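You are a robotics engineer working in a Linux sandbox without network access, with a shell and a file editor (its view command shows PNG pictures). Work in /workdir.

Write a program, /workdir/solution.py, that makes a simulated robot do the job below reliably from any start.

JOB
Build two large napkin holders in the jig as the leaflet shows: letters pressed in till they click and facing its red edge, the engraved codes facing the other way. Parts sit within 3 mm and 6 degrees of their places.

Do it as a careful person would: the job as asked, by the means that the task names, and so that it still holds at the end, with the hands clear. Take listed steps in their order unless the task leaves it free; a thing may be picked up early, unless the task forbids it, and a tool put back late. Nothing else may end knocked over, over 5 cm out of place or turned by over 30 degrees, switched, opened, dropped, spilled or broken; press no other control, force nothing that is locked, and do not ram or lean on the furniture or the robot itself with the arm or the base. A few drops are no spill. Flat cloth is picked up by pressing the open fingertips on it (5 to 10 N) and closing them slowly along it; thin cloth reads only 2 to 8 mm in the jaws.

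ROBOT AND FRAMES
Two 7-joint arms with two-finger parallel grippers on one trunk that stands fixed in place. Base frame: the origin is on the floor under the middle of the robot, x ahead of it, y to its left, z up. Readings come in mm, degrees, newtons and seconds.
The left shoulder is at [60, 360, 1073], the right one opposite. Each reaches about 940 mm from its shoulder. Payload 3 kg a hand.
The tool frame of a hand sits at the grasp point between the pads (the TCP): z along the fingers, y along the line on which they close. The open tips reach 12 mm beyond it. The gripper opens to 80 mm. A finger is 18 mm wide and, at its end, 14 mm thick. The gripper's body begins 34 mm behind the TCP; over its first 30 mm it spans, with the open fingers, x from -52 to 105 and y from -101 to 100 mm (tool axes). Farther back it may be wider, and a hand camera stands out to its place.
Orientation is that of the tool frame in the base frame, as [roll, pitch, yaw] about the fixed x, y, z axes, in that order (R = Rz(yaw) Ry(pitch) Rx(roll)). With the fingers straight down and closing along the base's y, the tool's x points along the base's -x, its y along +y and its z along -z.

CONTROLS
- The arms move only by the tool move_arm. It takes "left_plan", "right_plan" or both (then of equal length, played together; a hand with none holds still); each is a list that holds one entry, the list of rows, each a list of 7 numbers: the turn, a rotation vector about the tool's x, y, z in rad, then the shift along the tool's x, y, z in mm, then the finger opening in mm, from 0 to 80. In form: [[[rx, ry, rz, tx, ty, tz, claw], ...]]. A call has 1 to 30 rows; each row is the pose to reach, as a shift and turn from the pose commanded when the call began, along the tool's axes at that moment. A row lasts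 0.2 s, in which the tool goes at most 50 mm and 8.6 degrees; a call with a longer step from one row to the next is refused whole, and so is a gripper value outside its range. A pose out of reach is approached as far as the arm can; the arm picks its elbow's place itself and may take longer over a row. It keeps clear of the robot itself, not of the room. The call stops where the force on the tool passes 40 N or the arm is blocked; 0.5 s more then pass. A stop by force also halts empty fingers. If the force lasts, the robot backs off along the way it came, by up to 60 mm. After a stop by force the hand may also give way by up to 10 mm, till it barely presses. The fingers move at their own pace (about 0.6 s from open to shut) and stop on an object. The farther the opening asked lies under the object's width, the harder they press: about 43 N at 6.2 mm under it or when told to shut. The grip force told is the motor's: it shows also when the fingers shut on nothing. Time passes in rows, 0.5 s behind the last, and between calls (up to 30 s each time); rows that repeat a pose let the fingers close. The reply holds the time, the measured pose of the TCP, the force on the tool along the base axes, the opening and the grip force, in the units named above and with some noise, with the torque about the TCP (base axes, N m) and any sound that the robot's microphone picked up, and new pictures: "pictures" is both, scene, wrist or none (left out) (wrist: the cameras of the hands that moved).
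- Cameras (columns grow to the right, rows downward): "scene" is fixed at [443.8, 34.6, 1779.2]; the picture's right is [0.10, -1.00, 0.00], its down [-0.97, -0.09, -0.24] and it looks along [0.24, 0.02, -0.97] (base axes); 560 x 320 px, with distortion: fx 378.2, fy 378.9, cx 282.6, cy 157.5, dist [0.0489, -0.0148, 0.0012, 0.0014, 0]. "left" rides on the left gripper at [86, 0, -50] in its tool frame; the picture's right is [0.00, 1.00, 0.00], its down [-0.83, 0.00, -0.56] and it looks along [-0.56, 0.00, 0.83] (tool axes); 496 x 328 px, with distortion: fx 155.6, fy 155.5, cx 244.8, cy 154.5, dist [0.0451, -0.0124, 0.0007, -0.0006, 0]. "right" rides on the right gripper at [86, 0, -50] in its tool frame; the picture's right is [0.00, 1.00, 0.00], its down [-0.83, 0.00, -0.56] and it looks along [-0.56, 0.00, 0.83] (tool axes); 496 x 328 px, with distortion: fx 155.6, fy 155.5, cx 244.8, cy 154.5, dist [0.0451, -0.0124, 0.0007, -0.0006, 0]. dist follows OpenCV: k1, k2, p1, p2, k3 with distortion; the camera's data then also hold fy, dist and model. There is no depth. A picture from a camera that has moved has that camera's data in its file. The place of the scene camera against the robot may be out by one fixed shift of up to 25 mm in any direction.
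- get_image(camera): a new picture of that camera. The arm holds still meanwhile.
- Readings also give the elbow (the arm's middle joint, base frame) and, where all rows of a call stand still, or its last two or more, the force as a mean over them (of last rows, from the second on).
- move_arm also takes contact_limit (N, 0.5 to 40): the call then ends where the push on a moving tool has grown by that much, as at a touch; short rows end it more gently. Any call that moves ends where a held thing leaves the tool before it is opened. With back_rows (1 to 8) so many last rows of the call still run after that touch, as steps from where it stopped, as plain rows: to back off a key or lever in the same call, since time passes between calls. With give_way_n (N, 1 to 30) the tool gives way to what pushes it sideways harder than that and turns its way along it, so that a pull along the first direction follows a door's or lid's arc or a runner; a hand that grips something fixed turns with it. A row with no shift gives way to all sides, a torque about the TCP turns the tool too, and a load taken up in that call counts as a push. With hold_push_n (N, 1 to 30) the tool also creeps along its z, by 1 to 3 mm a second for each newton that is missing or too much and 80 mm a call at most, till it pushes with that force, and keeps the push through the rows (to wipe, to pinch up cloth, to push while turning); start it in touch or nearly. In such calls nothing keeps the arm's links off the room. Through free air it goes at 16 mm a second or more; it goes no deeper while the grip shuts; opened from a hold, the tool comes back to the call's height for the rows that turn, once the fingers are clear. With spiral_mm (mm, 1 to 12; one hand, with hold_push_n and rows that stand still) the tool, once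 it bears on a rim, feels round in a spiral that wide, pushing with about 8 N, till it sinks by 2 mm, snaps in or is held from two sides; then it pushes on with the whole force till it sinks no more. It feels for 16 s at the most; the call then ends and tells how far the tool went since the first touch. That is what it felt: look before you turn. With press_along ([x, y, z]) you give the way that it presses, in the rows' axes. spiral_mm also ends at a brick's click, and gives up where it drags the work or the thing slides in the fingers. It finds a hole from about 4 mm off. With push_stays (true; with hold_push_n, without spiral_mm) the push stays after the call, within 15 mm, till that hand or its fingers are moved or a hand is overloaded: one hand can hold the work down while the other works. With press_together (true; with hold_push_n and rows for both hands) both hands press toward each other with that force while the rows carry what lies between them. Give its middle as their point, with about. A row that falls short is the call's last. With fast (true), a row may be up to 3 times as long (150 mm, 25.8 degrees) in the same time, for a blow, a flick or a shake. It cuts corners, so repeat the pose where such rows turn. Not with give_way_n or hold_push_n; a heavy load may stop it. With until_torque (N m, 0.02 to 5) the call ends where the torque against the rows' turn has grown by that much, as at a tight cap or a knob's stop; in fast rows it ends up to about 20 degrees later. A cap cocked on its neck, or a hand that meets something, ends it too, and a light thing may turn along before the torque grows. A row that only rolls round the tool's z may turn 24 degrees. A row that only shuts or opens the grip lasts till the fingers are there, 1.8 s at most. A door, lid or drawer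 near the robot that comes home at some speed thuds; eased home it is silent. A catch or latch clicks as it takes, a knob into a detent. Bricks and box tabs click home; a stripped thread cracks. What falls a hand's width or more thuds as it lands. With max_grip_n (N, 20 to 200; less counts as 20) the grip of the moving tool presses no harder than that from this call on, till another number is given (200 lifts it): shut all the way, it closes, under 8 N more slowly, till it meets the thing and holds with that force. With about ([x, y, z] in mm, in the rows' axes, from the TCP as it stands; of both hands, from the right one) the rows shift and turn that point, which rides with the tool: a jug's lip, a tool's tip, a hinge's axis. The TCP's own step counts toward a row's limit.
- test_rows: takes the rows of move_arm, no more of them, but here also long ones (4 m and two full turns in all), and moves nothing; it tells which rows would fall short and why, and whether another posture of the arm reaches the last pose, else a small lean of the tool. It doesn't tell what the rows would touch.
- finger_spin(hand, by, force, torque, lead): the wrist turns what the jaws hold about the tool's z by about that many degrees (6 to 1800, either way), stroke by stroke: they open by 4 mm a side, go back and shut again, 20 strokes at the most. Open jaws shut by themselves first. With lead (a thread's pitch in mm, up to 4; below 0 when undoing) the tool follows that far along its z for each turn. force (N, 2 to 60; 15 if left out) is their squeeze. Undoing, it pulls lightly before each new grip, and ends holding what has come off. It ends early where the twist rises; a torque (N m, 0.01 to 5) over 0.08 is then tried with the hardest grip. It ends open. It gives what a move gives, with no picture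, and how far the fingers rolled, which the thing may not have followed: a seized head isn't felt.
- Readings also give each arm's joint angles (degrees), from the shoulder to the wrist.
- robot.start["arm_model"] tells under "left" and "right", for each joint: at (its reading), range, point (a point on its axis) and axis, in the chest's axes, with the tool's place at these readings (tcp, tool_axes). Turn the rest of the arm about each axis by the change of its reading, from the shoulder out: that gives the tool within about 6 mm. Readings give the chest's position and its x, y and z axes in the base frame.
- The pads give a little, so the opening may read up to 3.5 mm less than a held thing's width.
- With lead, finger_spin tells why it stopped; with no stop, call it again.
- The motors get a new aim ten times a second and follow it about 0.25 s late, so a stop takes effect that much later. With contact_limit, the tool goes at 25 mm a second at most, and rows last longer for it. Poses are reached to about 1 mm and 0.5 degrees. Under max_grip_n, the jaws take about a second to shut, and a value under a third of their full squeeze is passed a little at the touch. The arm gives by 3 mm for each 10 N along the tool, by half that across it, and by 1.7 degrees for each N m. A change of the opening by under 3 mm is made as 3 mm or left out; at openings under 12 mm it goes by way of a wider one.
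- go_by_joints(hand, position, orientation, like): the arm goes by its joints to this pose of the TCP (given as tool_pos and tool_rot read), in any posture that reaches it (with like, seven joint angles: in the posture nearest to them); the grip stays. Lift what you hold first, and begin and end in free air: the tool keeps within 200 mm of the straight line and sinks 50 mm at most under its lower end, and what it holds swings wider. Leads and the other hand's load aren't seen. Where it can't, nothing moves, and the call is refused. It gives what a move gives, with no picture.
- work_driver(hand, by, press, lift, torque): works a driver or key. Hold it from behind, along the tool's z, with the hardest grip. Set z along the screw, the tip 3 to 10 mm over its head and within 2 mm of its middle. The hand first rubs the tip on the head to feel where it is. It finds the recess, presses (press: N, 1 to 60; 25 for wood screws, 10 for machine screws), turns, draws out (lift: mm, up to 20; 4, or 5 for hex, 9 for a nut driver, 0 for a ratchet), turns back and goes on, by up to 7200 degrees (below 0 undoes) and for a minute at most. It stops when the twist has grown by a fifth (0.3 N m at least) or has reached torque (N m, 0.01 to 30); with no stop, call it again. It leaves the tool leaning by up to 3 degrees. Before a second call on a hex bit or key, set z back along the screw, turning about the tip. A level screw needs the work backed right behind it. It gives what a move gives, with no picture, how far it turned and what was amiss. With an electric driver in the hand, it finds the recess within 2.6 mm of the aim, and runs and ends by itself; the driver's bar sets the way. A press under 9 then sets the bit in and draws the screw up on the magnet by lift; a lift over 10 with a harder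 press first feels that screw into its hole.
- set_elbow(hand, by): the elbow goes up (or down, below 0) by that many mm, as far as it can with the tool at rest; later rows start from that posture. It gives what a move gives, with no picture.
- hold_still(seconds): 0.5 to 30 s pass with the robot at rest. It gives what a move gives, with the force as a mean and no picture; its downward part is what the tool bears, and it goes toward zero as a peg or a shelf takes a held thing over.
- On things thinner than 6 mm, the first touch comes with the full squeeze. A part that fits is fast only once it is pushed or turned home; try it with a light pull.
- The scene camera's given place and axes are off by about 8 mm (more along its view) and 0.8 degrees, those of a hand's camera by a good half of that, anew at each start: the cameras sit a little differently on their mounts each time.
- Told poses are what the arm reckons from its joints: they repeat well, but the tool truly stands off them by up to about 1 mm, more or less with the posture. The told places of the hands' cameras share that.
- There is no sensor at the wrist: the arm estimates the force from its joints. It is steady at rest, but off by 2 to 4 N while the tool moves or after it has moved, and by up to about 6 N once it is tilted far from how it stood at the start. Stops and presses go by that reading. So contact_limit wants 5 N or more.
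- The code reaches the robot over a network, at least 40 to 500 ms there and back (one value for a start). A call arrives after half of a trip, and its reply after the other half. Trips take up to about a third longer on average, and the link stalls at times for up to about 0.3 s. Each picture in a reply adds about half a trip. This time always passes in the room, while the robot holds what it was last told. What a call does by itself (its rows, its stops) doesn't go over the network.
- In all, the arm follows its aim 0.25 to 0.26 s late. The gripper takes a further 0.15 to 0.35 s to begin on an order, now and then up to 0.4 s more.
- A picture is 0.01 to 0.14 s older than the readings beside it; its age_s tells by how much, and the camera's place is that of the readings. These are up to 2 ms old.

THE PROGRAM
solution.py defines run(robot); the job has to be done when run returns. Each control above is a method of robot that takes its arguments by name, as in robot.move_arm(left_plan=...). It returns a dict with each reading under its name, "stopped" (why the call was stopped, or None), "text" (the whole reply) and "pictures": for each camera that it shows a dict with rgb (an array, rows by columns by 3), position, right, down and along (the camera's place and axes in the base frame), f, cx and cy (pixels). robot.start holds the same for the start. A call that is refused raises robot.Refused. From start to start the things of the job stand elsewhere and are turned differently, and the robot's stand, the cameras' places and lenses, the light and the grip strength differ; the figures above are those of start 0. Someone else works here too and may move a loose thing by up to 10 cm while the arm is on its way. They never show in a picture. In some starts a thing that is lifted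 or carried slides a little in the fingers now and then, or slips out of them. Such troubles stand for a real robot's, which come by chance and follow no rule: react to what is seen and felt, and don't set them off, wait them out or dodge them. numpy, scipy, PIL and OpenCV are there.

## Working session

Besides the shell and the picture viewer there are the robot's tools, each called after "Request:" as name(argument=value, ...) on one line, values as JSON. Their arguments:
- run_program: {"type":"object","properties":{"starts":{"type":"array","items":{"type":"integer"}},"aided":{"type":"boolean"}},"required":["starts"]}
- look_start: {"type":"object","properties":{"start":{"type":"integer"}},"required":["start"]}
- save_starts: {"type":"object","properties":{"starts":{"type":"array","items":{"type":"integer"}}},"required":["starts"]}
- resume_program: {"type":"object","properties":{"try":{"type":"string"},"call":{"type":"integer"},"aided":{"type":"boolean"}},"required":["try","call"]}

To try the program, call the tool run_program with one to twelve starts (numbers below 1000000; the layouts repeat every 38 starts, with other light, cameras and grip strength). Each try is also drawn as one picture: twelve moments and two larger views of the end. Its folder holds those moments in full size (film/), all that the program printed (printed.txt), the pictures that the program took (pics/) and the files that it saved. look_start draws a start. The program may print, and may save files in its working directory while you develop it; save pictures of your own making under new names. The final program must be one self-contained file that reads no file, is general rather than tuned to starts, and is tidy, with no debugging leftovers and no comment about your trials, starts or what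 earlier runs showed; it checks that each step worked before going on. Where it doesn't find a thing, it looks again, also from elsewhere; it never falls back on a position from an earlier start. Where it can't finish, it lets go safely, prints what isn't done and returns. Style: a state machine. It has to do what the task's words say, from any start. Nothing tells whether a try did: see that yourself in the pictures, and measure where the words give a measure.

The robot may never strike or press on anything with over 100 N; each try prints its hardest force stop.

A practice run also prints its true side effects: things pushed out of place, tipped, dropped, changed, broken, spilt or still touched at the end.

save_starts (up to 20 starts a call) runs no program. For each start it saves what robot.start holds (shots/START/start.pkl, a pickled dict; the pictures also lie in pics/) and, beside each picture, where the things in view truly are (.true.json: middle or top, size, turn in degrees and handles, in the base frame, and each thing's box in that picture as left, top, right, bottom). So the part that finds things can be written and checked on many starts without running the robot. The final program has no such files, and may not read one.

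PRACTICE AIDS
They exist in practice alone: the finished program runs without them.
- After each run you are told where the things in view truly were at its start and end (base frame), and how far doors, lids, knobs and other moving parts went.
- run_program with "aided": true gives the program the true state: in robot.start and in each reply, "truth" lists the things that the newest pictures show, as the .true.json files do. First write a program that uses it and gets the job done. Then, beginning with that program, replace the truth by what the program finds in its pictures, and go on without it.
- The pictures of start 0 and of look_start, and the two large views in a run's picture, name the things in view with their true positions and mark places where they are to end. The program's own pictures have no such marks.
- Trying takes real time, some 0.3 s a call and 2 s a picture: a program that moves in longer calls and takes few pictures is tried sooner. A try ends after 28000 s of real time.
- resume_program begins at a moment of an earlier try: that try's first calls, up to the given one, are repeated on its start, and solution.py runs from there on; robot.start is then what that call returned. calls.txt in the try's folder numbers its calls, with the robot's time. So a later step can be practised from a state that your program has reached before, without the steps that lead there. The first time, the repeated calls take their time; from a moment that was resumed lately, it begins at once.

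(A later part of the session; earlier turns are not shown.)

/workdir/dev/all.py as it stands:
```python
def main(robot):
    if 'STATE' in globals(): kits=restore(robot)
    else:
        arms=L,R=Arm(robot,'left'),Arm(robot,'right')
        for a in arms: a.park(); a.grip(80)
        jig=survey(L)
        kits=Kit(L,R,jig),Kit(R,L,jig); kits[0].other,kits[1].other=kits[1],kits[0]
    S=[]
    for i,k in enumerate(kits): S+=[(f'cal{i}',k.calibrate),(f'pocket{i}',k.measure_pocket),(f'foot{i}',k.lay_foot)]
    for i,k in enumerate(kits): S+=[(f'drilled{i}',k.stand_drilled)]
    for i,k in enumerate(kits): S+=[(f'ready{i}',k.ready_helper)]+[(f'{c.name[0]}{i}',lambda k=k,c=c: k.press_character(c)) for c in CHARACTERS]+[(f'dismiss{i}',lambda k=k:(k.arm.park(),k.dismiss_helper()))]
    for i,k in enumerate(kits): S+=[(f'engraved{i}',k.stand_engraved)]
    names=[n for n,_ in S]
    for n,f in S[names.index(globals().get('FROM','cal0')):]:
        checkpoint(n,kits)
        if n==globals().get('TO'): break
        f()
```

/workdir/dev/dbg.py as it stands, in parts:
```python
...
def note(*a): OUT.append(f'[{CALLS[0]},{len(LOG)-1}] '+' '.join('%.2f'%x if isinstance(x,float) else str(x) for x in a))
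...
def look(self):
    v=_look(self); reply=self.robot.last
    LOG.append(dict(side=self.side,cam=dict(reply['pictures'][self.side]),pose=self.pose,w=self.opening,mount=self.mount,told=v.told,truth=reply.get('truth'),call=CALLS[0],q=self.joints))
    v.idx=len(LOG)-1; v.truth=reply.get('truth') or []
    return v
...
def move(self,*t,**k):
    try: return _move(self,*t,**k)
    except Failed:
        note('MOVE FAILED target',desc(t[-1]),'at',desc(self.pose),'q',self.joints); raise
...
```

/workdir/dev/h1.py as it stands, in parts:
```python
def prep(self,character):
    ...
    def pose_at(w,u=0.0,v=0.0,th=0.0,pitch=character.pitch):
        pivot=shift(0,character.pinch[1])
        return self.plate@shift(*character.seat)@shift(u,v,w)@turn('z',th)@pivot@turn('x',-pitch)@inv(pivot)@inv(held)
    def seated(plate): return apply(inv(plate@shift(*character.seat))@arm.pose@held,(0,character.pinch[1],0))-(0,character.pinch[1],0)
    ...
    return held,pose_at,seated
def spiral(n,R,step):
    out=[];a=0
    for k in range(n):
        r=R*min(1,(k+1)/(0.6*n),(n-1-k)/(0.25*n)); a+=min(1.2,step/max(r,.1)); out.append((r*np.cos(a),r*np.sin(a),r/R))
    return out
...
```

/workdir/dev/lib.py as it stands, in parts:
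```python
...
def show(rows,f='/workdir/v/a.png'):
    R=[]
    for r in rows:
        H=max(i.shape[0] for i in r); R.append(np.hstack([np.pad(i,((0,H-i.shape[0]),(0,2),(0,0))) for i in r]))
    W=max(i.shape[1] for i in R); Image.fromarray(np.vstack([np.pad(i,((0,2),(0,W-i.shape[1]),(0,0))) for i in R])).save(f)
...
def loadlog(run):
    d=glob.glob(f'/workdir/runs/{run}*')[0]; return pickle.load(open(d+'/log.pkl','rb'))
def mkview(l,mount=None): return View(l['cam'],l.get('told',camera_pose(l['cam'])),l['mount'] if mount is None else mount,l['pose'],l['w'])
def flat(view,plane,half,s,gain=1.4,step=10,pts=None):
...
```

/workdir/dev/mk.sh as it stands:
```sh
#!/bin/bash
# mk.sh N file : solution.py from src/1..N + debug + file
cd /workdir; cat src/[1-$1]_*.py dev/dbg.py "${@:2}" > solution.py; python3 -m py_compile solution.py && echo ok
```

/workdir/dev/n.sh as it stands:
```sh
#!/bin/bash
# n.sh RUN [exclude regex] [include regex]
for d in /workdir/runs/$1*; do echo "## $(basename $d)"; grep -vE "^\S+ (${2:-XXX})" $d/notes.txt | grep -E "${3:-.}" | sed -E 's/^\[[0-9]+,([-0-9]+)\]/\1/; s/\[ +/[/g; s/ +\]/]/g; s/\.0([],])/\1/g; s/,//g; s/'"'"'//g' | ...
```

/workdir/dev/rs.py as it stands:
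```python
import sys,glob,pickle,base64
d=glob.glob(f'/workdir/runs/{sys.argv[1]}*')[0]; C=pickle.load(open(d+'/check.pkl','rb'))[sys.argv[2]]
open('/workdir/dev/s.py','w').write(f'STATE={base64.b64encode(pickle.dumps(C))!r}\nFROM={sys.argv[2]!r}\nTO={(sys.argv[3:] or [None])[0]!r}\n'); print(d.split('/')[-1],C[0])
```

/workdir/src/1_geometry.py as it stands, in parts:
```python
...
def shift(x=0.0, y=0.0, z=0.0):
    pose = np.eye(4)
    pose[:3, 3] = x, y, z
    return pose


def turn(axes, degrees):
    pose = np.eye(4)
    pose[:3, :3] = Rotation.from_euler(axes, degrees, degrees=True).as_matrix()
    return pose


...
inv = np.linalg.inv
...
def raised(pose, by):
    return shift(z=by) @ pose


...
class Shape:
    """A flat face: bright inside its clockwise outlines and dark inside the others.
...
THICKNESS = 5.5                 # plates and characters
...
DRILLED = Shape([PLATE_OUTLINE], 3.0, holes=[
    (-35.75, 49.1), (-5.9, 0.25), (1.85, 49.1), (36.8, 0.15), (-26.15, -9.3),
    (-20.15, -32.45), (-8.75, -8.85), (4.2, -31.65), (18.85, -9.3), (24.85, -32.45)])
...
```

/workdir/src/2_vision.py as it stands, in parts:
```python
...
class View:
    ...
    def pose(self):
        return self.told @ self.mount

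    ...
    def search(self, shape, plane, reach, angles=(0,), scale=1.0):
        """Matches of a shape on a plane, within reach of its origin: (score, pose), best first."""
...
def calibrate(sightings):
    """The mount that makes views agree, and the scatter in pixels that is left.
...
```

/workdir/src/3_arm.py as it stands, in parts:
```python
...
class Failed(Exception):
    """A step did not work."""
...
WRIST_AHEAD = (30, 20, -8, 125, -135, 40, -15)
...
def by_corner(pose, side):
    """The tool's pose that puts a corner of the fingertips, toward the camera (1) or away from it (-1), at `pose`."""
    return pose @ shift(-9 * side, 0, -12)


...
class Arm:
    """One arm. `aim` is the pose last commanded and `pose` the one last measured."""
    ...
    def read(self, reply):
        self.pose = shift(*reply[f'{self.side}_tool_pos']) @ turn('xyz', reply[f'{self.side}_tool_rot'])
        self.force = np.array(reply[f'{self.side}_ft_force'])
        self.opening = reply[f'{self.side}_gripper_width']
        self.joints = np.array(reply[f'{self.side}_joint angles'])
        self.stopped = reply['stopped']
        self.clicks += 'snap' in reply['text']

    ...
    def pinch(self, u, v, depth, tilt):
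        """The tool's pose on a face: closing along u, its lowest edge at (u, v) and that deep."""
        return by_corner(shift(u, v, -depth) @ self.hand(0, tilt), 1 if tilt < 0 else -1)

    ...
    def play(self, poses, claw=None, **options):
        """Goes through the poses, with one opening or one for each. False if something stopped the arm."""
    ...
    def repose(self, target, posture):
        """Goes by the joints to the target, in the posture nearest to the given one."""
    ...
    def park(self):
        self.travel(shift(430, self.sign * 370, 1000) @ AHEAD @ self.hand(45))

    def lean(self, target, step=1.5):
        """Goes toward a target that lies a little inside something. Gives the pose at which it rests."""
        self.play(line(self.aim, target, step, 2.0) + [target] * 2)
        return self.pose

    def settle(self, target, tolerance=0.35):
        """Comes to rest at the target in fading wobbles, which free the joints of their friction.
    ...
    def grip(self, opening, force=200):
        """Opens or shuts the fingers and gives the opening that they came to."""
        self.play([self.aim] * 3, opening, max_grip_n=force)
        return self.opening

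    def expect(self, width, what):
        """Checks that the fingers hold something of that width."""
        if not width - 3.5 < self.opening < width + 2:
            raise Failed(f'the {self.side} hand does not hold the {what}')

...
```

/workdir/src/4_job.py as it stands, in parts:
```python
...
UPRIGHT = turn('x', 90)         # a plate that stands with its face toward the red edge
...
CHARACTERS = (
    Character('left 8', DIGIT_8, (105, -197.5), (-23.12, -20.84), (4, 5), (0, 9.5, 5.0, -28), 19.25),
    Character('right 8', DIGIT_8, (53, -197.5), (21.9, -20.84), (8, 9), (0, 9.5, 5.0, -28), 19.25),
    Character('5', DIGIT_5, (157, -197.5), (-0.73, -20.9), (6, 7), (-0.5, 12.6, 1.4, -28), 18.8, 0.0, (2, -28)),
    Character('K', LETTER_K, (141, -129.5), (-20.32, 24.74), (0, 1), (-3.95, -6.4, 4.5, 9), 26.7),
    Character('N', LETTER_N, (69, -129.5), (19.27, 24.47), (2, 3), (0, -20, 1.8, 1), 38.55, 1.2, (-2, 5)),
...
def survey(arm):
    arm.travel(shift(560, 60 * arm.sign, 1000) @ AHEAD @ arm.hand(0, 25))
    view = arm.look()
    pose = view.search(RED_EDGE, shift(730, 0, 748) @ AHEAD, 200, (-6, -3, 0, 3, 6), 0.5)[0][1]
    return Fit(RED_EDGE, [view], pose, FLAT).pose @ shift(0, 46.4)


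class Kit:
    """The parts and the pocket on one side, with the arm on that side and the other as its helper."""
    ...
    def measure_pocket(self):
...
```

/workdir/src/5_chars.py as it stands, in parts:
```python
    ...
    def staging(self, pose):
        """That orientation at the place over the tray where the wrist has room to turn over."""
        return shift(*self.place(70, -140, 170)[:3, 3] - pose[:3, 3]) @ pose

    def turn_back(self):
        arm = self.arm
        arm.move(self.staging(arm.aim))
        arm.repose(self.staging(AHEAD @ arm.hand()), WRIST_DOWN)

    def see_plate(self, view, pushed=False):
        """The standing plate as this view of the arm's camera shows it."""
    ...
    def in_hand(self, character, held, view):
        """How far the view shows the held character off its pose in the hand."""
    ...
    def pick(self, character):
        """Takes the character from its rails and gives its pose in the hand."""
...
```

```bash
cd /workdir; W=150 dev/n.sh 059 'settle|plate' 'lean|R |T |!' | awk '!/ T / || n++<34'
```

```text
## 059_start27
5 lean 1.42 -20.55
7 T S0 0 0 0 [0.23 0.04] [0.06 0.08 5.46] [-0.13 -0.05 6.17] [-0.2 0.9 1.3] 17.90
9 T S0 1 0 0 [0.7 -0.4] [1.14 -0.53 7.15] [0.2 -0.42 7.7] [-3.5 2.4 1.2] 17.90
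11 T S0 -1 0 0 [-1.11 -0.52] [-0.97 -0.28 5.81] [-0.32 -0.41 6.18] [0.3 0.4 0.4] 17.90
13 T S0 0 1 0 [-0.35 0.77] [-0.3 0.54 5.58] [-0.42 0.13 5.93] [0.4 0.3 -1.6] 17.90
15 T S0 0 -1 0 [-0.34 -1.09] [0.2 -0.5 7.3] [-0.11 -0.53 7.77] [-5.1 -0.3 1.9] 17.90
17 T S0 1 1 0 [0.55 0.75] [0.7 0.11 7.14] [0.28 0.19 7.55] [-6.9 2.3 -0.4] 17.90
19 T S0 -1 -1 0 [-0.66 -0.61] [-1.11 -0.32 5.1] [-0.33 -0.55 5.23] [-0.4 -1.7 0.] 17.90
21 T S0 1 -1 0 [0.93 -0.77] [0.69 -0.86 5.75] [-0.27 -0.67 5.35] [-0.7 0. 1.9] 17.90
23 T S0 -1 1 0 [-1.51 1.] [-1.12 1.05 7.56] [-1.11 1.12 8.47] [-4. -0.3 1.9] 17.90
25 T S0 0 0 3 [-0.54 -0.22] [-0.38 0.06 7.08] [-0.35 -0.46 7.08] [-3.8 -0.5 0.4] 17.90
27 T S0 0 0 -3 [0.8 -0.24] [0.43 -0.36 7.13] [0.1 -0.57 7.26] [-3.4 -0.1 -0.2] 17.90
29 T S0 0.70 0.70 3 [0.25 0.99] [0.72 1.06 6.89] [0.49 1.06 7.3] [-5.7 -1. 1.5] 17.90
31 T S0 -0.70 -0.70 -3 [-0.39 -0.29] [0.24 0.2 4.94] [0.19 -0.05 5.1] [-0.7 1. 0.] 17.90
31 R S0 5.5/6.2 7.2/7.7 5.8/6.2 5.6/5.9 7.3/7.8 7.1/7.6 5.1/5.2 5.8/5.4 7.6/8.5 7.1/7.1 7.1/7.3 6.9/7.3 4.9/5.1
33 T A 0 0 0 [0.17 0.44] [0.26 0.44 6.95] [-0.44 0.54 7.45] [-3.7 -2.2 0.8] 17.90
35 T A 1 0 0 [1.17 0.05] [1.31 -0.06 6.62] [0.26 -0.85 6.64] [-1.8 1. 0.8] 17.90
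37 T A -1 0 0 [-0.92 -0.46] [-0.65 -0.55 6.31] [-0.29 -0.51 6.71] [-3.4 -0.5 2.1] 17.90
39 T A 0 1 0 [-0.3 0.65] [-0.35 0.66 5.36] [-0.45 0.22 5.16] [-1.5 0.3 0.4] 17.90
41 T A 0 -1 0 [0.07 -1.58] [0.08 -0.88 5.94] [0.19 -0.69 7.22] [-0.7 -0.7 2.] 17.90
43 T A 1 1 0 [0.92 1.15] [0.98 0.2 6.74] [0.02 0.14 6.58] [-2.2 -0.9 -3.5] 17.90
45 T A -1 -1 0 [-0.82 -1.07] [-0.52 -0.49 5.31] [-0.36 -0.28 4.95] [-1.2 -1.3 1.1] 17.90
47 T A 1 -1 0 [1.16 -0.69] [1.51 -1.21 7.07] [0.92 -1.23 7.89] [-5.5 0.4 2.7] 17.90
47 ! move_arm stopped in row 6 (left hand): the held thing left the tool; the commanded pose is now the measured one
49 T A -1 1 0 [-0.92 0.78] [-0.87 1.04 5.01] [-0.75 1.09 5.63] [-0.8 1. -0.8] 0.40
51 T A 0 0 3 [-0.68 -0.24] [-0.25 0.22 4.96] [-0.38 0.07 4.83] [0.6 -0.2 0.1] 0.40
53 T A 0 0 -3 [0.89 0.31] [0.53 0.23 4.93] [0.29 0.28 4.91] [-1.2 1.2 -1.1] 0.40
55 T A 0.70 0.70 3 [-0.12 0.71] [0.42 1.27 5.62] [0.16 1.26 5.66] [0.2 -0.3 1.1] 0.40
57 T A -0.70 -0.70 -3 [-0.22 -0.56] [-0.32 -0.72 5.37] [-0.37 -0.74 5.34] [0. -1. 0.3] 0.40
57 R A 6.9/7.4 6.6/6.6 6.3/6.7 5.4/5.2 5.9/7.2 6.7/6.6 5.3/5.0 7.1/7.9 5.0/5.6 5.0/4.8 4.9/4.9 5.6/5.7 5.4/5.3
59 T B 0 0 0 [0.29 -0.19] [-0.38 0.59 4.63] [-0.3 0.79 4.67] [-1.3 0.5 -0.6] 0.40
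61 T B 1 0 0 [0.43 -0.1] [0.26 -0.35 5.52] [0.38 -0.01 5.7] [1.2 0.2 -0.2] 0.40
63 T B -1 0 0 [-1.05 -0.08] [-1.54 -0.09 5.28] [-1.57 0.08 5.27] [0.6 -1.5 -0.4] 0.40
65 T B 0 1 0 [-0.31 0.92] [0.03 1.11 4.87] [0.02 1.04 5.14] [0.3 1.7 0.2] 0.40
67 T B 0 -1 0 [-0.05 -0.96] [-0.2 -1.23 5.49] [-0.5 -1.15 5.51] [-1.4 -1.1 1.8] 0.40
69 T B 1 1 0 [1.11 1.12] [0.63 0.66 5.45] [0.42 0.83 5.13] [-0.8 -1.2 1.8] 0.40
71 T B -1 -1 0 [-1.41 -1.44] [-1.39 -1.15 5.26] [-1.62 -1.19 5.48] [1. 0.2 -0.1] 0.40
73 T B 1 -1 0 [0.61 -1.17] [1.02 -1.47 5.82] [0.85 -1.35 5.4] [1.4 0. 1.] 0.40
83 R B 4.6/4.7 5.5/5.7 5.3/5.3 4.9/5.1 5.5/5.5 5.4/5.1 5.3/5.5 5.8/5.4 5.6/5.5 5.7/5.8 5.2/5.2 5.7/5.3 4.8/4.9
109 R C 4.6/4.3 4.5/4.6 4.8/5.2 5.4/5.4 5.4/5.5 5.0/4.7 5.0/5.0 5.1/5.4 5.3/5.3 5.2/5.5 4.9/4.8 5.2/5.3 5.0/4.8
```

```bash
cd /workdir; cat > /tmp/a.py <<'E'
exec(open('/workdir/dev/lib.py').read())
PIN=Shape([[(-1.4,-2.25),(-1.4,0.6),(-0.5,2.25),(0.5,2.25),(1.4,0.6),(1.4,-2.25)]],0.6,margin=1.5)
class R: pass
def held_of(c):
    return inv(by_corner(shift(c.pinch[0],c.pinch[1],-c.pinch[2])@turn('zyx',(0,0,c.pinch[3]))@turn('xz',(180,90)),1 if c.pinch[3]<0 else -1))
def meas(l,c):
    v=mkview(l); pin=l['pose']@held_of(c)@shift(*(DRILLED.holes[c.holes[0]][:2]-c.seat),-THICKNESS-2.25)@turn('x',-90)
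    sc,p=v.search(PIN,pin,3.5,(0,),5.0)[0]
    return sc,(inv(pin)@p)[:2,3],flat(v,pin,(9,9),7,2.0,0,pts=PIN.points[:,:2]+(inv(pin)@p)[:2,3])
rows=[]
for run,items in (('057_start27',[(57,0),(67,1),(105,0),(115,1),(125,2),(55,0),(124,2)]),('057_start20',[(57,0),(68,1),(72,1),(76,1),(80,1),(84,1),(67,1)]),('057_start36',[(57,0),(67,1),(77,2),(55,0),(66,1),(76,2)]),('059',[(i,0) for i in range(6,26,2)]),('059',[(i,0) for i in range(26,46,2)])):
    L=loadlog(run); r=[meas(L[i],CHARACTERS[k]) for i,k in items]; rows.append([x[2] for x in r]); print(run,*['%.2f(%.1f,%.1f)'%(x[0],*x[1]) for x in r])
show(rows)
E
python3 /tmp/a.py
```

```text
057_start27 0.91(0.2,-0.6) 0.91(0.4,-0.8) 0.88(0.0,0.4) 0.87(0.2,0.2) 0.87(0.2,0.0) 0.68(0.4,-0.2) 0.51(0.4,1.0)
057_start20 0.85(-0.2,0.2) 0.85(-0.4,0.2) 0.86(-0.4,0.2) 0.87(-0.4,-0.2) 0.87(-0.6,-0.4) 0.88(-0.6,-0.6) 0.79(-0.4,0.6)
057_start36 0.86(-0.4,0.2) 0.87(-0.4,0.6) 0.85(-0.2,0.2) 0.68(0.0,1.0) 0.73(-0.2,1.2) 0.77(-0.0,0.8)
059 0.92(0.2,-0.8) 0.92(0.2,-0.6) 0.92(0.2,-0.6) 0.92(0.2,-0.8) 0.91(0.0,-0.6) 0.91(0.0,-1.0) 0.91(0.2,-1.0) 0.92(0.2,-1.8) 0.91(0.2,-1.6) 0.93(0.2,-1.2)
059 0.92(0.2,-1.2) 0.91(-0.2,-1.6) 0.91(-0.2,-1.4) 0.90(-0.2,-1.6) 0.91(-0.2,-1.6) 0.92(-0.2,-1.6) 0.92(-0.2,-1.8) 0.91(0.2,-1.6) 0.92(0.0,-1.6) 0.92(-0.0,-1.8)
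```

View /workdir/v/a.png

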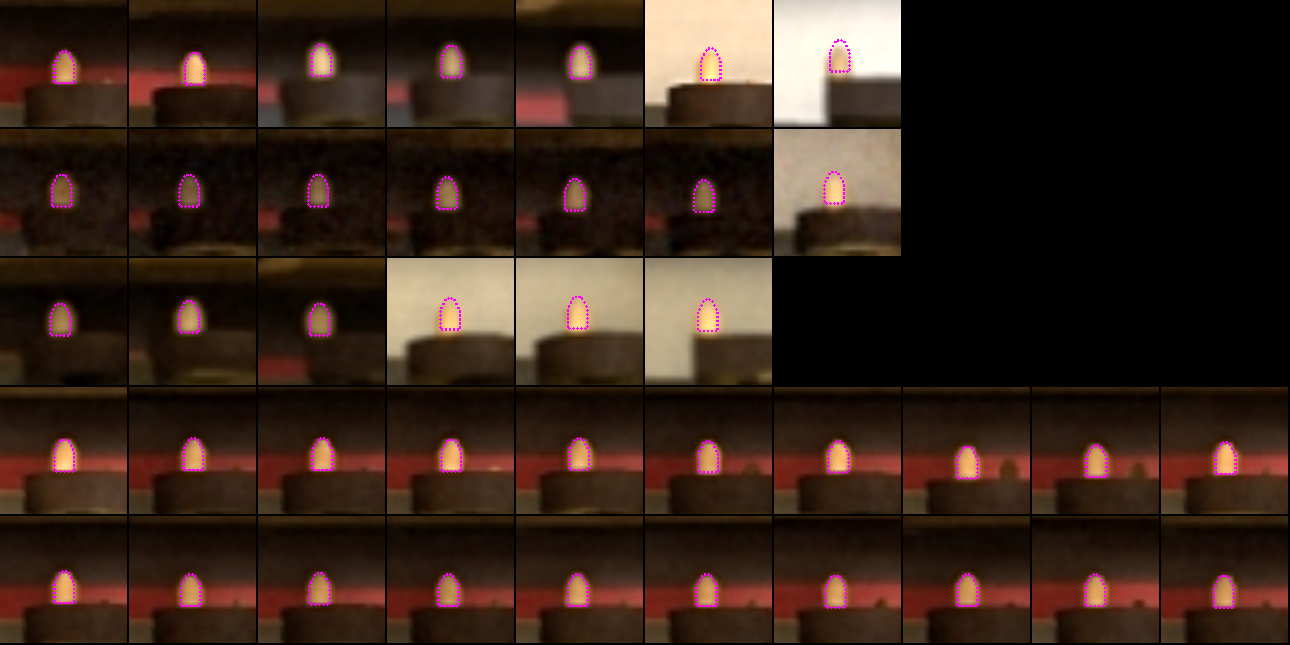

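```bash
cd /workdir; python3 - <<'E'
s=open('dev/h1.py').read()
s=s[:s.index('def spiral')]+'''
PIN=Shape([[(-1.4,-2.25),(-1.4,0.6),(-0.5,2.25),(0.5,2.25),(1.4,0.6),(1.4,-2.25)]],0.6,margin=1.5)
def pinpos(arm,c,held,v):
    pin=arm.pose@held@shift(*(DRILLED.holes[c.holes[0]][:2]-c.seat),-THICKNESS-2.25)@turn('x',-90)
    sc,p=v.search(PIN,pin,3.5,(0,),5.0)[0]; return (inv(pin)@p)[:2,3]
CASES=[(0,0,0),(1.5,0,0),(0,1.5,0),(-1.5,0,0),(0,-1.5,0),(1.1,1.1,0),(-1.1,-1.1,0),(1.1,-1.1,0),(-1.1,1.1,0),(.7,.7,3),(-.7,-.7,-3),(0,2.2,0),(0,-2.2,0),(2.2,0,0),(-2.2,0,0)]
NUDGES=[(0,0),(0,1.6),(0,-1.6),(1.6,0),(-1.6,0),(1.4,1.4),(-1.4,-1.4),(1.4,-1.4),(-1.4,1.4)]
def trial(self,character):
    arm=self.arm; held,pose_at,seated=prep(self,character); ts=1 if character.pinch[3]<0 else .5; p0=None
    for du,dv,dt in CASES:
        arm.move(pose_at(14),pose_at(30),step=8); view=arm.look(); self.plate=self.see_plate(view); arm.expect(character.width,'it')
        p=pinpos(arm,character,held,view)[1] if ts==1 else -self.in_hand(character,held,view)[0][4]
        P=lambda w,u=0,v=0: pose_at(w,u+du,v+dv,dt*ts)
        arm.settle(P(12.5),0.5); s0=seated(self.plate); f0=arm.force; tr=[]
        for u,v in NUDGES:
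            arm.lean(P(6,u,v),0.7); s1=seated(self.plate); now=seated(self.see_plate(arm.look(),True))
            tr.append('%.1f/%.1f'%(s1[2],now[2]))
            if now[2]<7.6: break
        note('T',du,dv,dt,'p',p,s0[:2].round(1),now[:2].round(1),(arm.force-f0).round(),*tr)
        arm.lean(P(12),2)
    raise Failed('done')
Kit.press_character=trial
'''
open('dev/h1.py','w').write(s)
E
python3 dev/rs.py 057_start20 r0; dev/mk.sh 5 dev/s.py dev/h1.py dev/all.py;  python3 dev/rs.py 057_start36 K0;python3 dev/rs.py 057_start20 r0
```

```text
057_start20 298
ok
057_start36 394
057_start20 298
```

Request:
resume_program(try="057_start20", call=298, aided=true)

```text
start 20: the program ran to its end; ended at 576 s after 33 calls; force stops 0; side effects: nh plate1 is still touched; picture: runs/060_start20/film.png
truly, at the start (base frame, mm): large slotted foot middle [605.0, 270.0, 758.0], turned -90.0 degrees; large engraved plate middle [695.0, 270.0, 804.0], turned -90.0 degrees; large drilled plate middle [828.0, 270.0, 797.0], turned -90.0 degrees; large slotted foot middle [605.0, -360.0, 758.0], turned -90.0 degrees; large engraved plate middle [695.0, -360.0, 804.0], turned -90.0 degrees; large drilled plate middle [828.0, -360.0, 797.0], turned -90.0 degrees; large letter k middle [676.0, 96.0, 755.0], turned -90.0 degrees; large letter n middle [676.0, 24.0, 755.0], turned -90.0 degrees; large digit eight middle [608.0, 60.0, 755.0], turned -90.0 degrees; large digit five middle [608.0, 112.0, 755.0], turned -90.0 degrees; large digit eight middle [608.0, 8.0, 755.0], turned -90.0 degrees; large letter k middle [676.0, -186.0, 755.0], turned -90.0 degrees; large letter n middle [676.0, -114.0, 755.0], turned -90.0 degrees; large digit eight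 middle [608.0, -98.0, 755.0], turned -90.0 degrees; large digit five middle [608.0, -202.0, 755.0], turned -90.0 degrees; large digit eight middle [608.0, -150.0, 755.0], turned -90.0 degrees
truly, at the end (base frame, mm): large slotted foot middle [805.0, 50.0, 753.0], turned -90.0 degrees; large engraved plate middle [695.0, 270.0, 804.0], turned -90.0 degrees; large drilled plate middle [783.0, -140.0, 805.0], turned -90.0 degrees; large slotted foot middle [805.0, -140.0, 753.0], turned -90.0 degrees; large engraved plate middle [695.0, -360.0, 804.0], turned -90.0 degrees; large drilled plate middle [782.0, 50.0, 806.0], turned -90.0 degrees; large letter k middle [676.0, 96.0, 755.0], turned -89.0 degrees; large letter n middle [676.0, 24.0, 755.0], turned -90.0 degrees; large digit eight middle [779.0, 74.0, 785.0], turned -90.0 degrees; large digit eight middle [729.0, 64.0, 745.0], turned 157.0 degrees; large letter k middle [676.0, -186.0, 755.0], turned -90.0 degrees; large letter n middle [676.0, -114.0, 755.0], turned -90.0 degrees; large digit eight middle [608.0, -98.0, 755.0], turned -90.0 degrees; large digit five middle [608.0, -202.0, 755.0], turned -90.0 degrees; large digit eight middle [608.0, -150.0, 755.0], turned -90.0 degrees; napkin holder leaflet middle [1073.0, -139.0, 873.0], turned -83.0 degrees
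[327,7] lean 1.35 -22.23
[331,8] plate [ 0.36 -0.68  0.03 -0.55  0.67  0.55] 7 0.70
[331,8] FAILED the left hand does not hold the it
```

```bash
cd /workdir; W=150 dev/n.sh 060 'settle|plate' 'lean|R |T |!|FAIL'; python3 dev/rs.py 057_start36 K0; dev/mk.sh 5 dev/s.py dev/h1.py dev/all.py
```

```text
## 060_start20
3 ! go_by_joints heard: thud
5 lean -0.17 -19.23
6 lean 0.41 -20.73
7 lean 1.35 -22.23
8 FAILED the left hand does not hold the it
057_start36 394
ok
```

Request:
resume_program(try="057_start36", call=394, aided=true)

```text
start 36: the program ran to its end; ended at 1183 s after 320 calls; force stops 0; side effects: nh sign00 is still touched; picture: runs/061_start36/film.png
truly, at the start (base frame, mm): large slotted foot middle [505.0, 270.0, 758.0], turned -90.0 degrees; large engraved plate middle [595.0, 270.0, 804.0], turned -90.0 degrees; large drilled plate middle [728.0, 270.0, 797.0], turned -90.0 degrees; large slotted foot middle [505.0, -360.0, 758.0], turned -90.0 degrees; large engraved plate middle [595.0, -360.0, 804.0], turned -90.0 degrees; large drilled plate middle [728.0, -360.0, 797.0], turned -90.0 degrees; large letter k middle [576.0, 96.0, 755.0], turned -90.0 degrees; large letter n middle [576.0, 24.0, 755.0], turned -90.0 degrees; large digit eight middle [508.0, 60.0, 755.0], turned -90.0 degrees; large digit five middle [508.0, 112.0, 755.0], turned -90.0 degrees; large digit eight middle [508.0, 8.0, 755.0], turned -90.0 degrees; large letter k middle [576.0, -186.0, 755.0], turned -90.0 degrees; large letter n middle [576.0, -114.0, 755.0], turned -90.0 degrees; large digit eight middle [508.0, -98.0, 755.0], turned -90.0 degrees; large digit five middle [508.0, -202.0, 755.0], turned -90.0 degrees; large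 digit eight middle [508.0, -150.0, 755.0], turned -90.0 degrees
truly, at the end (base frame, mm): large slotted foot middle [705.0, 50.0, 753.0], turned -90.0 degrees; large engraved plate middle [595.0, 270.0, 804.0], turned -90.0 degrees; large drilled plate middle [683.0, -140.0, 805.0], turned -90.0 degrees; large slotted foot middle [705.0, -140.0, 753.0], turned -90.0 degrees; large drilled plate middle [683.0, 51.0, 805.0], turned -91.0 degrees; large letter k middle [673.0, 73.0, 830.0], turned -92.0 degrees; large digit eight middle [680.0, 74.0, 785.0], turned -91.0 degrees; large digit five middle [679.0, 52.0, 785.0], turned -91.0 degrees; large digit eight middle [679.0, 29.0, 785.0], turned -91.0 degrees; large letter k middle [576.0, -186.0, 755.0], turned -90.0 degrees; large letter n middle [576.0, -114.0, 755.0], turned -90.0 degrees; large digit eight middle [508.0, -98.0, 755.0], turned -90.0 degrees; large digit five middle [508.0, -202.0, 755.0], turned -90.0 degrees; large digit eight middle [508.0, -150.0, 755.0], turned -90.0 degrees; napkin holder leaflet middle [949.0, -12.0, 873.0], turned -97.0 degrees
[713,134] plate [-1.94 -1.1   0.12  0.38  1.3  -1.88] 2 0.64
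[713,134] T -2.20 0 0 p -0.04 [-1.9 -0.1] [-2.6  0.6] [-3. -1. -2.] 7.4/10.6 7.4/10.8 7.0/10.2 6.8/10.6 7.4/10.2 7.3/10.3 7.1/10.3 7.3/10.3 7.3/10.1
[714,134] FAILED done
```

```bash
cd /workdir; W=150 dev/n.sh 061 'settle|plate' 'lean|R |T |!|FAIL'
```

```text
## 061_start36
5 lean 0.19 -19.90
6 lean 1.46 -21.40
10 T 0 0 0 p -0.18 [-0.1 -0.3] [-0.2 0.2] [-2. -1. 5.] 7.8/9.0 6.4/7.8 6.1/7.4
20 T 1.50 0 0 p -0.21 [1.6 -0.4] [-0.3 0.7] [-2. -2. -2.] 7.6/10.5 8.0/10.6 7.8/10.5 7.6/10.5 7.9/9.9 7.8/9.9 7.7/9.8 7.6/9.8 6.3/8.0
30 T 0 1.50 0 p -0.33 [0.3 1.3] [-0.4 1.2] [-0. 1. -1.] 6.8/9.5 6.8/9.7 6.3/8.0 6.5/8.1 6.2/8.2 6.7/8.5 6.3/7.7 6.1/7.8 5.8/8.6
40 T -1.50 0 0 p -0.37 [-1.4 0.] [-2. -0.1] [-2. -3. -0.] 7.4/11.0 7.2/11.0 6.9/10.5 7.1/10.9 7.4/10.3 7.2/10.6 7.4/10.5 7.2/10.2 7.3/10.6
50 T 0 -1.50 0 p -0.33 [-0.1 -1.1] [-1.3 -1.2] [-2. -1. -2.] 7.6/10.2 7.5/10.3 7.4/9.9 7.5/9.9 7.6/10.1 7.5/10.1 7.7/9.8 7.5/9.8 7.7/10.7
54 T 1.10 1.10 0 p -0.27 [1. 0.9] [-0.2 0.2] [1. -1. 3.] 6.9/8.6 6.9/9.1 6.2/7.5
64 T -1.10 -1.10 0 p -0.28 [-1.3 -1.2] [-0.5 0.3] [0. -3. 2.] 7.6/10.1 6.9/9.5 6.4/9.0 6.4/8.9 6.7/8.3 6.4/8.3 6.5/8.0 5.6/7.7 6.9/8.2
74 T 1.10 -1.10 0 p -0.30 [1.3 -1.4] [-0.2 0.3] [-1. -1. -1.] 8.3/10.3 8.3/10.4 8.2/9.8 7.8/9.8 8.1/9.7 7.8/10.4 8.1/9.7 8.1/9.6 6.6/7.5
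76 T -1.10 1.10 0 p -0.29 [-1. 1.] [-0.4 0.4] [-1. -1. -1.] 5.8/7.4
86 T 0.70 0.70 3 p -0.31 [0.8 0.2] [0.7 0.4] [-4. -2. -1.] 7.8/9.6 7.7/9.2 7.4/9.2 7.3/9.4 7.2/9.4 7.2/9.4 7.2/9.1 7.2/9.3 7.3/9.3
96 T -0.70 -0.70 -3 p -0.41 [-0.7 -0.7] [-0.8 -0.] [-0. -2. 1.] 6.8/9.3 6.3/9.1 6.4/9.0 6.3/8.9 6.4/8.9 6.2/8.8 6.1/8.6 6.0/9.0 6.7/8.7
104 T 0 2.20 0 p -0.37 [0.1 2.] [-0.5 0.5] [2. -2. 2.] 7.4/10.2 7.3/10.5 5.9/7.7 6.1/8.3 6.3/9.9 6.0/11.0 6.1/7.5
114 T 0 -2.20 0 p -0.38 [0.1 -2.3] [-0.6 -2.] [0. -3. -1.] 7.0/9.7 7.2/9.9 7.1/9.6 6.9/9.7 6.9/9.6 7.1/10.1 7.3/9.5 7.1/9.5 7.1/10.2
124 T 2.20 0 0 p -0.21 [2.4 0.1] [0.2 0.8] [-4. -1. -2.] 7.3/10.8 7.5/10.5 7.1/10.4 7.3/10.9 7.8/10.5 7.0/11.1 7.2/10.4 7.2/10.2 6.5/9.5
134 T -2.20 0 0 p -0.04 [-1.9 -0.1] [-2.6 0.6] [-3. -1. -2.] 7.4/10.6 7.4/10.8 7.0/10.2 6.8/10.6 7.4/10.2 7.3/10.3 7.1/10.3 7.3/10.3 7.3/10.1
134 FAILED done
```

```bash
cd /workdir; grep -n -B3 -A3 'thud' runs/057_start27/notes.txt | cut -c1-140 | tr -s ' '; n=$(grep -m1 thud runs/057_start27/notes.txt | sed -E 's/^\[([0-9]+),.*/\1/'); sed -n "$((n-5)),$((n+2))p" runs/057_start27/calls.txt | cut -c1-150; cat dev/x6.py | head -50 | cut -c1-220
```

```text
83-[363,73] grip [ 0. 0.09 0.27 0.33 -0.02 -0. ] 18.30 1.40
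84-[364,74] in hand [ 0. 0. 0. 0. -0. 0.54] 1.00
85-[366,75] in hand [ 0. 0. 0. 0. -0. 0.56] 1.00
86:[369,75] ! move_arm heard: thud
87-[369,75] q [ 37.3 37.7 -9.8 116.1 -139.8 36.5 -13.8]
88-[370,76] in hand [-0. -0. -0. 0. 0. 0.] 0.00
89-[370,76] plate [-0.2 0.13 -0.12 -0.13 0.23 0.78] 5 0.68
364 608.0 s get_image
365 609.3 s move_arm
366 609.4 s get_image
367 611.1 s move_arm
368 615.5 s go_by_joints
369 617.1 s move_arm
370 617.2 s get_image
371 618.3 s move_arm
def main(robot):
    kits=restore(robot); self=k=kits[0]; arm=k.arm; k.ready_helper()
    def tr(c): return [t[1:] for t in truths(arm) if abs(t[1][1]-apply(self.plate,(*c.seat,0))[1])<6 and abs(t[1][2]-apply(self.plate,(*c.seat,0))[2])<8]
    for character in (CHARACTERS[0],CHARACTERS[1]):
        held = self.pick(character)@shift(0.4,-0.8,-1.3)
        def pose_at(w, u=0.0, v=0.0):
            return self.plate @ shift(*character.seat) @ shift(u, v, w) @ inv(held)
        def seated(plate):
            return to_vector(inv(plate @ shift(*character.seat)) @ arm.pose @ held)
        arm.move(self.staging(arm.aim))
        arm.repose(self.staging(pose_at(70)), WRIST_AHEAD)
        arm.move(pose_at(70))
        self.plate = self.see_plate()
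        arm.move(pose_at(50)); self.back_plate()
        arm.grip(0,20)
        try:
          for mode in ('plain','light','side','tips') if character is CHARACTERS[0] else ('side','light','plain','tips'):
            for u, v in 0.7 * np.array(SEARCH[:9]):
                arm.move(pose_at(14, u, v), pose_at(30), step=8)
                self.plate = self.see_plate()
                arm.settle(pose_at(12.5, u, v), 0.3)
                note('before', tr(character), arm.opening)
                rest = arm.force
                arm.lean(pose_at(8, u, v), 1); arm.lean(pose_at(6.5, u, v), 1)
                now = seated(self.see_plate(True))
                note('entry', u, v, seated(self.plate)[3:], now[3:], arm.force - rest)
                if now[5] < 8.1: break
            arm.lean(pose_at(6.8 if mode=='light' else 5,u,v),1)
            note('deep',mode,seated(self.plate)[3:],seated(self.see_plate(True))[3:],arm.force-rest)
            arm.lean(pose_at(6.8 if mode=='light' else 6,u,v),1); at=arm.aim
            if mode=='side':
                arm.play([at,shift(0,1)@at,shift(0,2)@at,shift(0,2.5)@at,shift(0,2.5)@at],character.width+3)
                note('sided',tr(character),arm.opening,arm.force-rest)
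                arm.lean(at,0.3)
            else: arm.grip(character.width+3)
            for j in range(2):
                note('hang',mode,arm.opening,tr(character)); arm.play([arm.aim]*12)
            if not tr(character): break
            if mode=='tips':
                arm.grip(character.width+9); arm.move(shift(-9)@arm.aim,step=3)
                tips=self.plate@shift(*character.seat)@arm.pinch(0,4,0,-28)
                arm.play(line(arm.aim,shift(-11)@tips,10,4),0,max_grip_n=200); arm.move(arm.aim); rest=arm.force
                arm.lean(shift(-4)@tips,1); note('tips',(tips-arm.pose)[0,3],arm.force-rest,tr(character))
                arm.lean(shift(-11)@tips,1); arm.grip(character.width+9); arm.move(at,step=3); note('after tips',tr(character)); arm.grip(0); break
            arm.grip(0,20)
        except Failed as e: note('F',e); arm.aim=arm.pose
        arm.grip(character.width+9); arm.move(shift(-9)@arm.aim,step=3); arm.move(pose_at(45)); self.free_plate(); arm.move(pose_at(70)); self.turn_back()
```

```bash
cd /workdir; cat > dev/h2.py <<'E'
from dataclasses import replace
PIN=Shape([[(-1.4,-2.25),(-1.4,0.6),(-0.5,2.25),(0.5,2.25),(1.4,0.6),(1.4,-2.25)]],0.6,margin=1.5)
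def pinpos(arm,c,held,v):
    pin=arm.pose@held@shift(*(DRILLED.holes[c.holes[0]][:2]-c.seat),-THICKNESS-2.25)@turn('x',-90)
    sc,p=v.search(PIN,pin,3.5,(0,),5.0)[0]; return np.r_[(inv(pin)@p)[:2,3],sc]
def cycle(self,c,firm,tag):
    arm=self.arm; g=lambda:'%.1f/%.1f'%(arm.opening,arm.robot.gf[arm.side])
    _m=arm.move; st={}
    def mv(*t,**k):
        if k.get('step')==15:
            st['down']=arm.aim
            if firm: arm.grip(0,20)
        return _m(*t,**k)
    arm.move=mv
    try: held=self.pick(c)
    finally: del arm.move
    tr=[g()]
    up=self.pocket@shift(0,5,45)@UPRIGHT@inv(held)
    arm.move(self.staging(arm.aim)); tr.append(g())
    arm.repose(self.staging(up),WRIST_AHEAD); tr.append(g())
    arm.move(up); tr.append(g()); v=arm.look()
    m=pinpos(arm,c,held,v) if c.pinch[3]<0 else self.in_hand(c,held,v)[0][2:5]
    t=[(t['yaw'],t['tilt']) for t in v.truth if t['centre'][2]>770 and ('digit' in t['name'] or 'letter' in t['name'])]
    arm.play([arm.aim]*20); tr.append(g())
    self.turn_back(); tr.append(g())
    arm.move(raised(st['down'],30)); v=arm.look(); m2=self.in_hand(c,held,v)
    there=[(t['yaw'],t['tilt']) for t in v.truth if t['centre'][2]>770 and ('digit' in t['name'] or 'letter' in t['name'])]
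    note('C',tag,*tr,m,t,m2[0][2:].round(1),there,'' if there else 'LOST')
    if not there: arm.grip(60); return False
    arm.move(raised(st['down'],3),step=15); arm.lean(raised(st['down'],0.3),1); arm.grip(c.width+9); arm.move(raised(arm.aim,30)); return True
def main(robot):
    arms=L,R=Arm(robot,'left'),Arm(robot,'right')
    for a in arms: a.park(); a.grip(80)
    jig=survey(L); kits=Kit(L,R,jig),Kit(R,L,jig)
    five,N=CHARACTERS[2],CHARACTERS[4]
    bowl=replace(five,pinch=(-0.05,-2,2.3,-28),width=19.8)
    for k,plan in zip(kits,([(five,0,'5A',6),(N,0,'Ng',3)],[(bowl,1,'5C',4),(five,1,'5B',3),(N,1,'Nf',3)])):
        k.calibrate(); k.measure_pocket(); gone=set()
        for c,firm,tag,n in plan:
            for _ in range(n):
                if c.name in gone: break
                try:
                    if not cycle(k,c,firm,tag): gone.add(c.name)
                except Failed as e:
                    note('C',tag,'FAILED',e); gone.add(c.name); a=k.arm; a.aim=a.pose; a.grip(60); k.turn_back()
        k.arm.park()
E
echo > dev/s.py; dev/mk.sh 5 dev/h2.py
```

```text
ok
```

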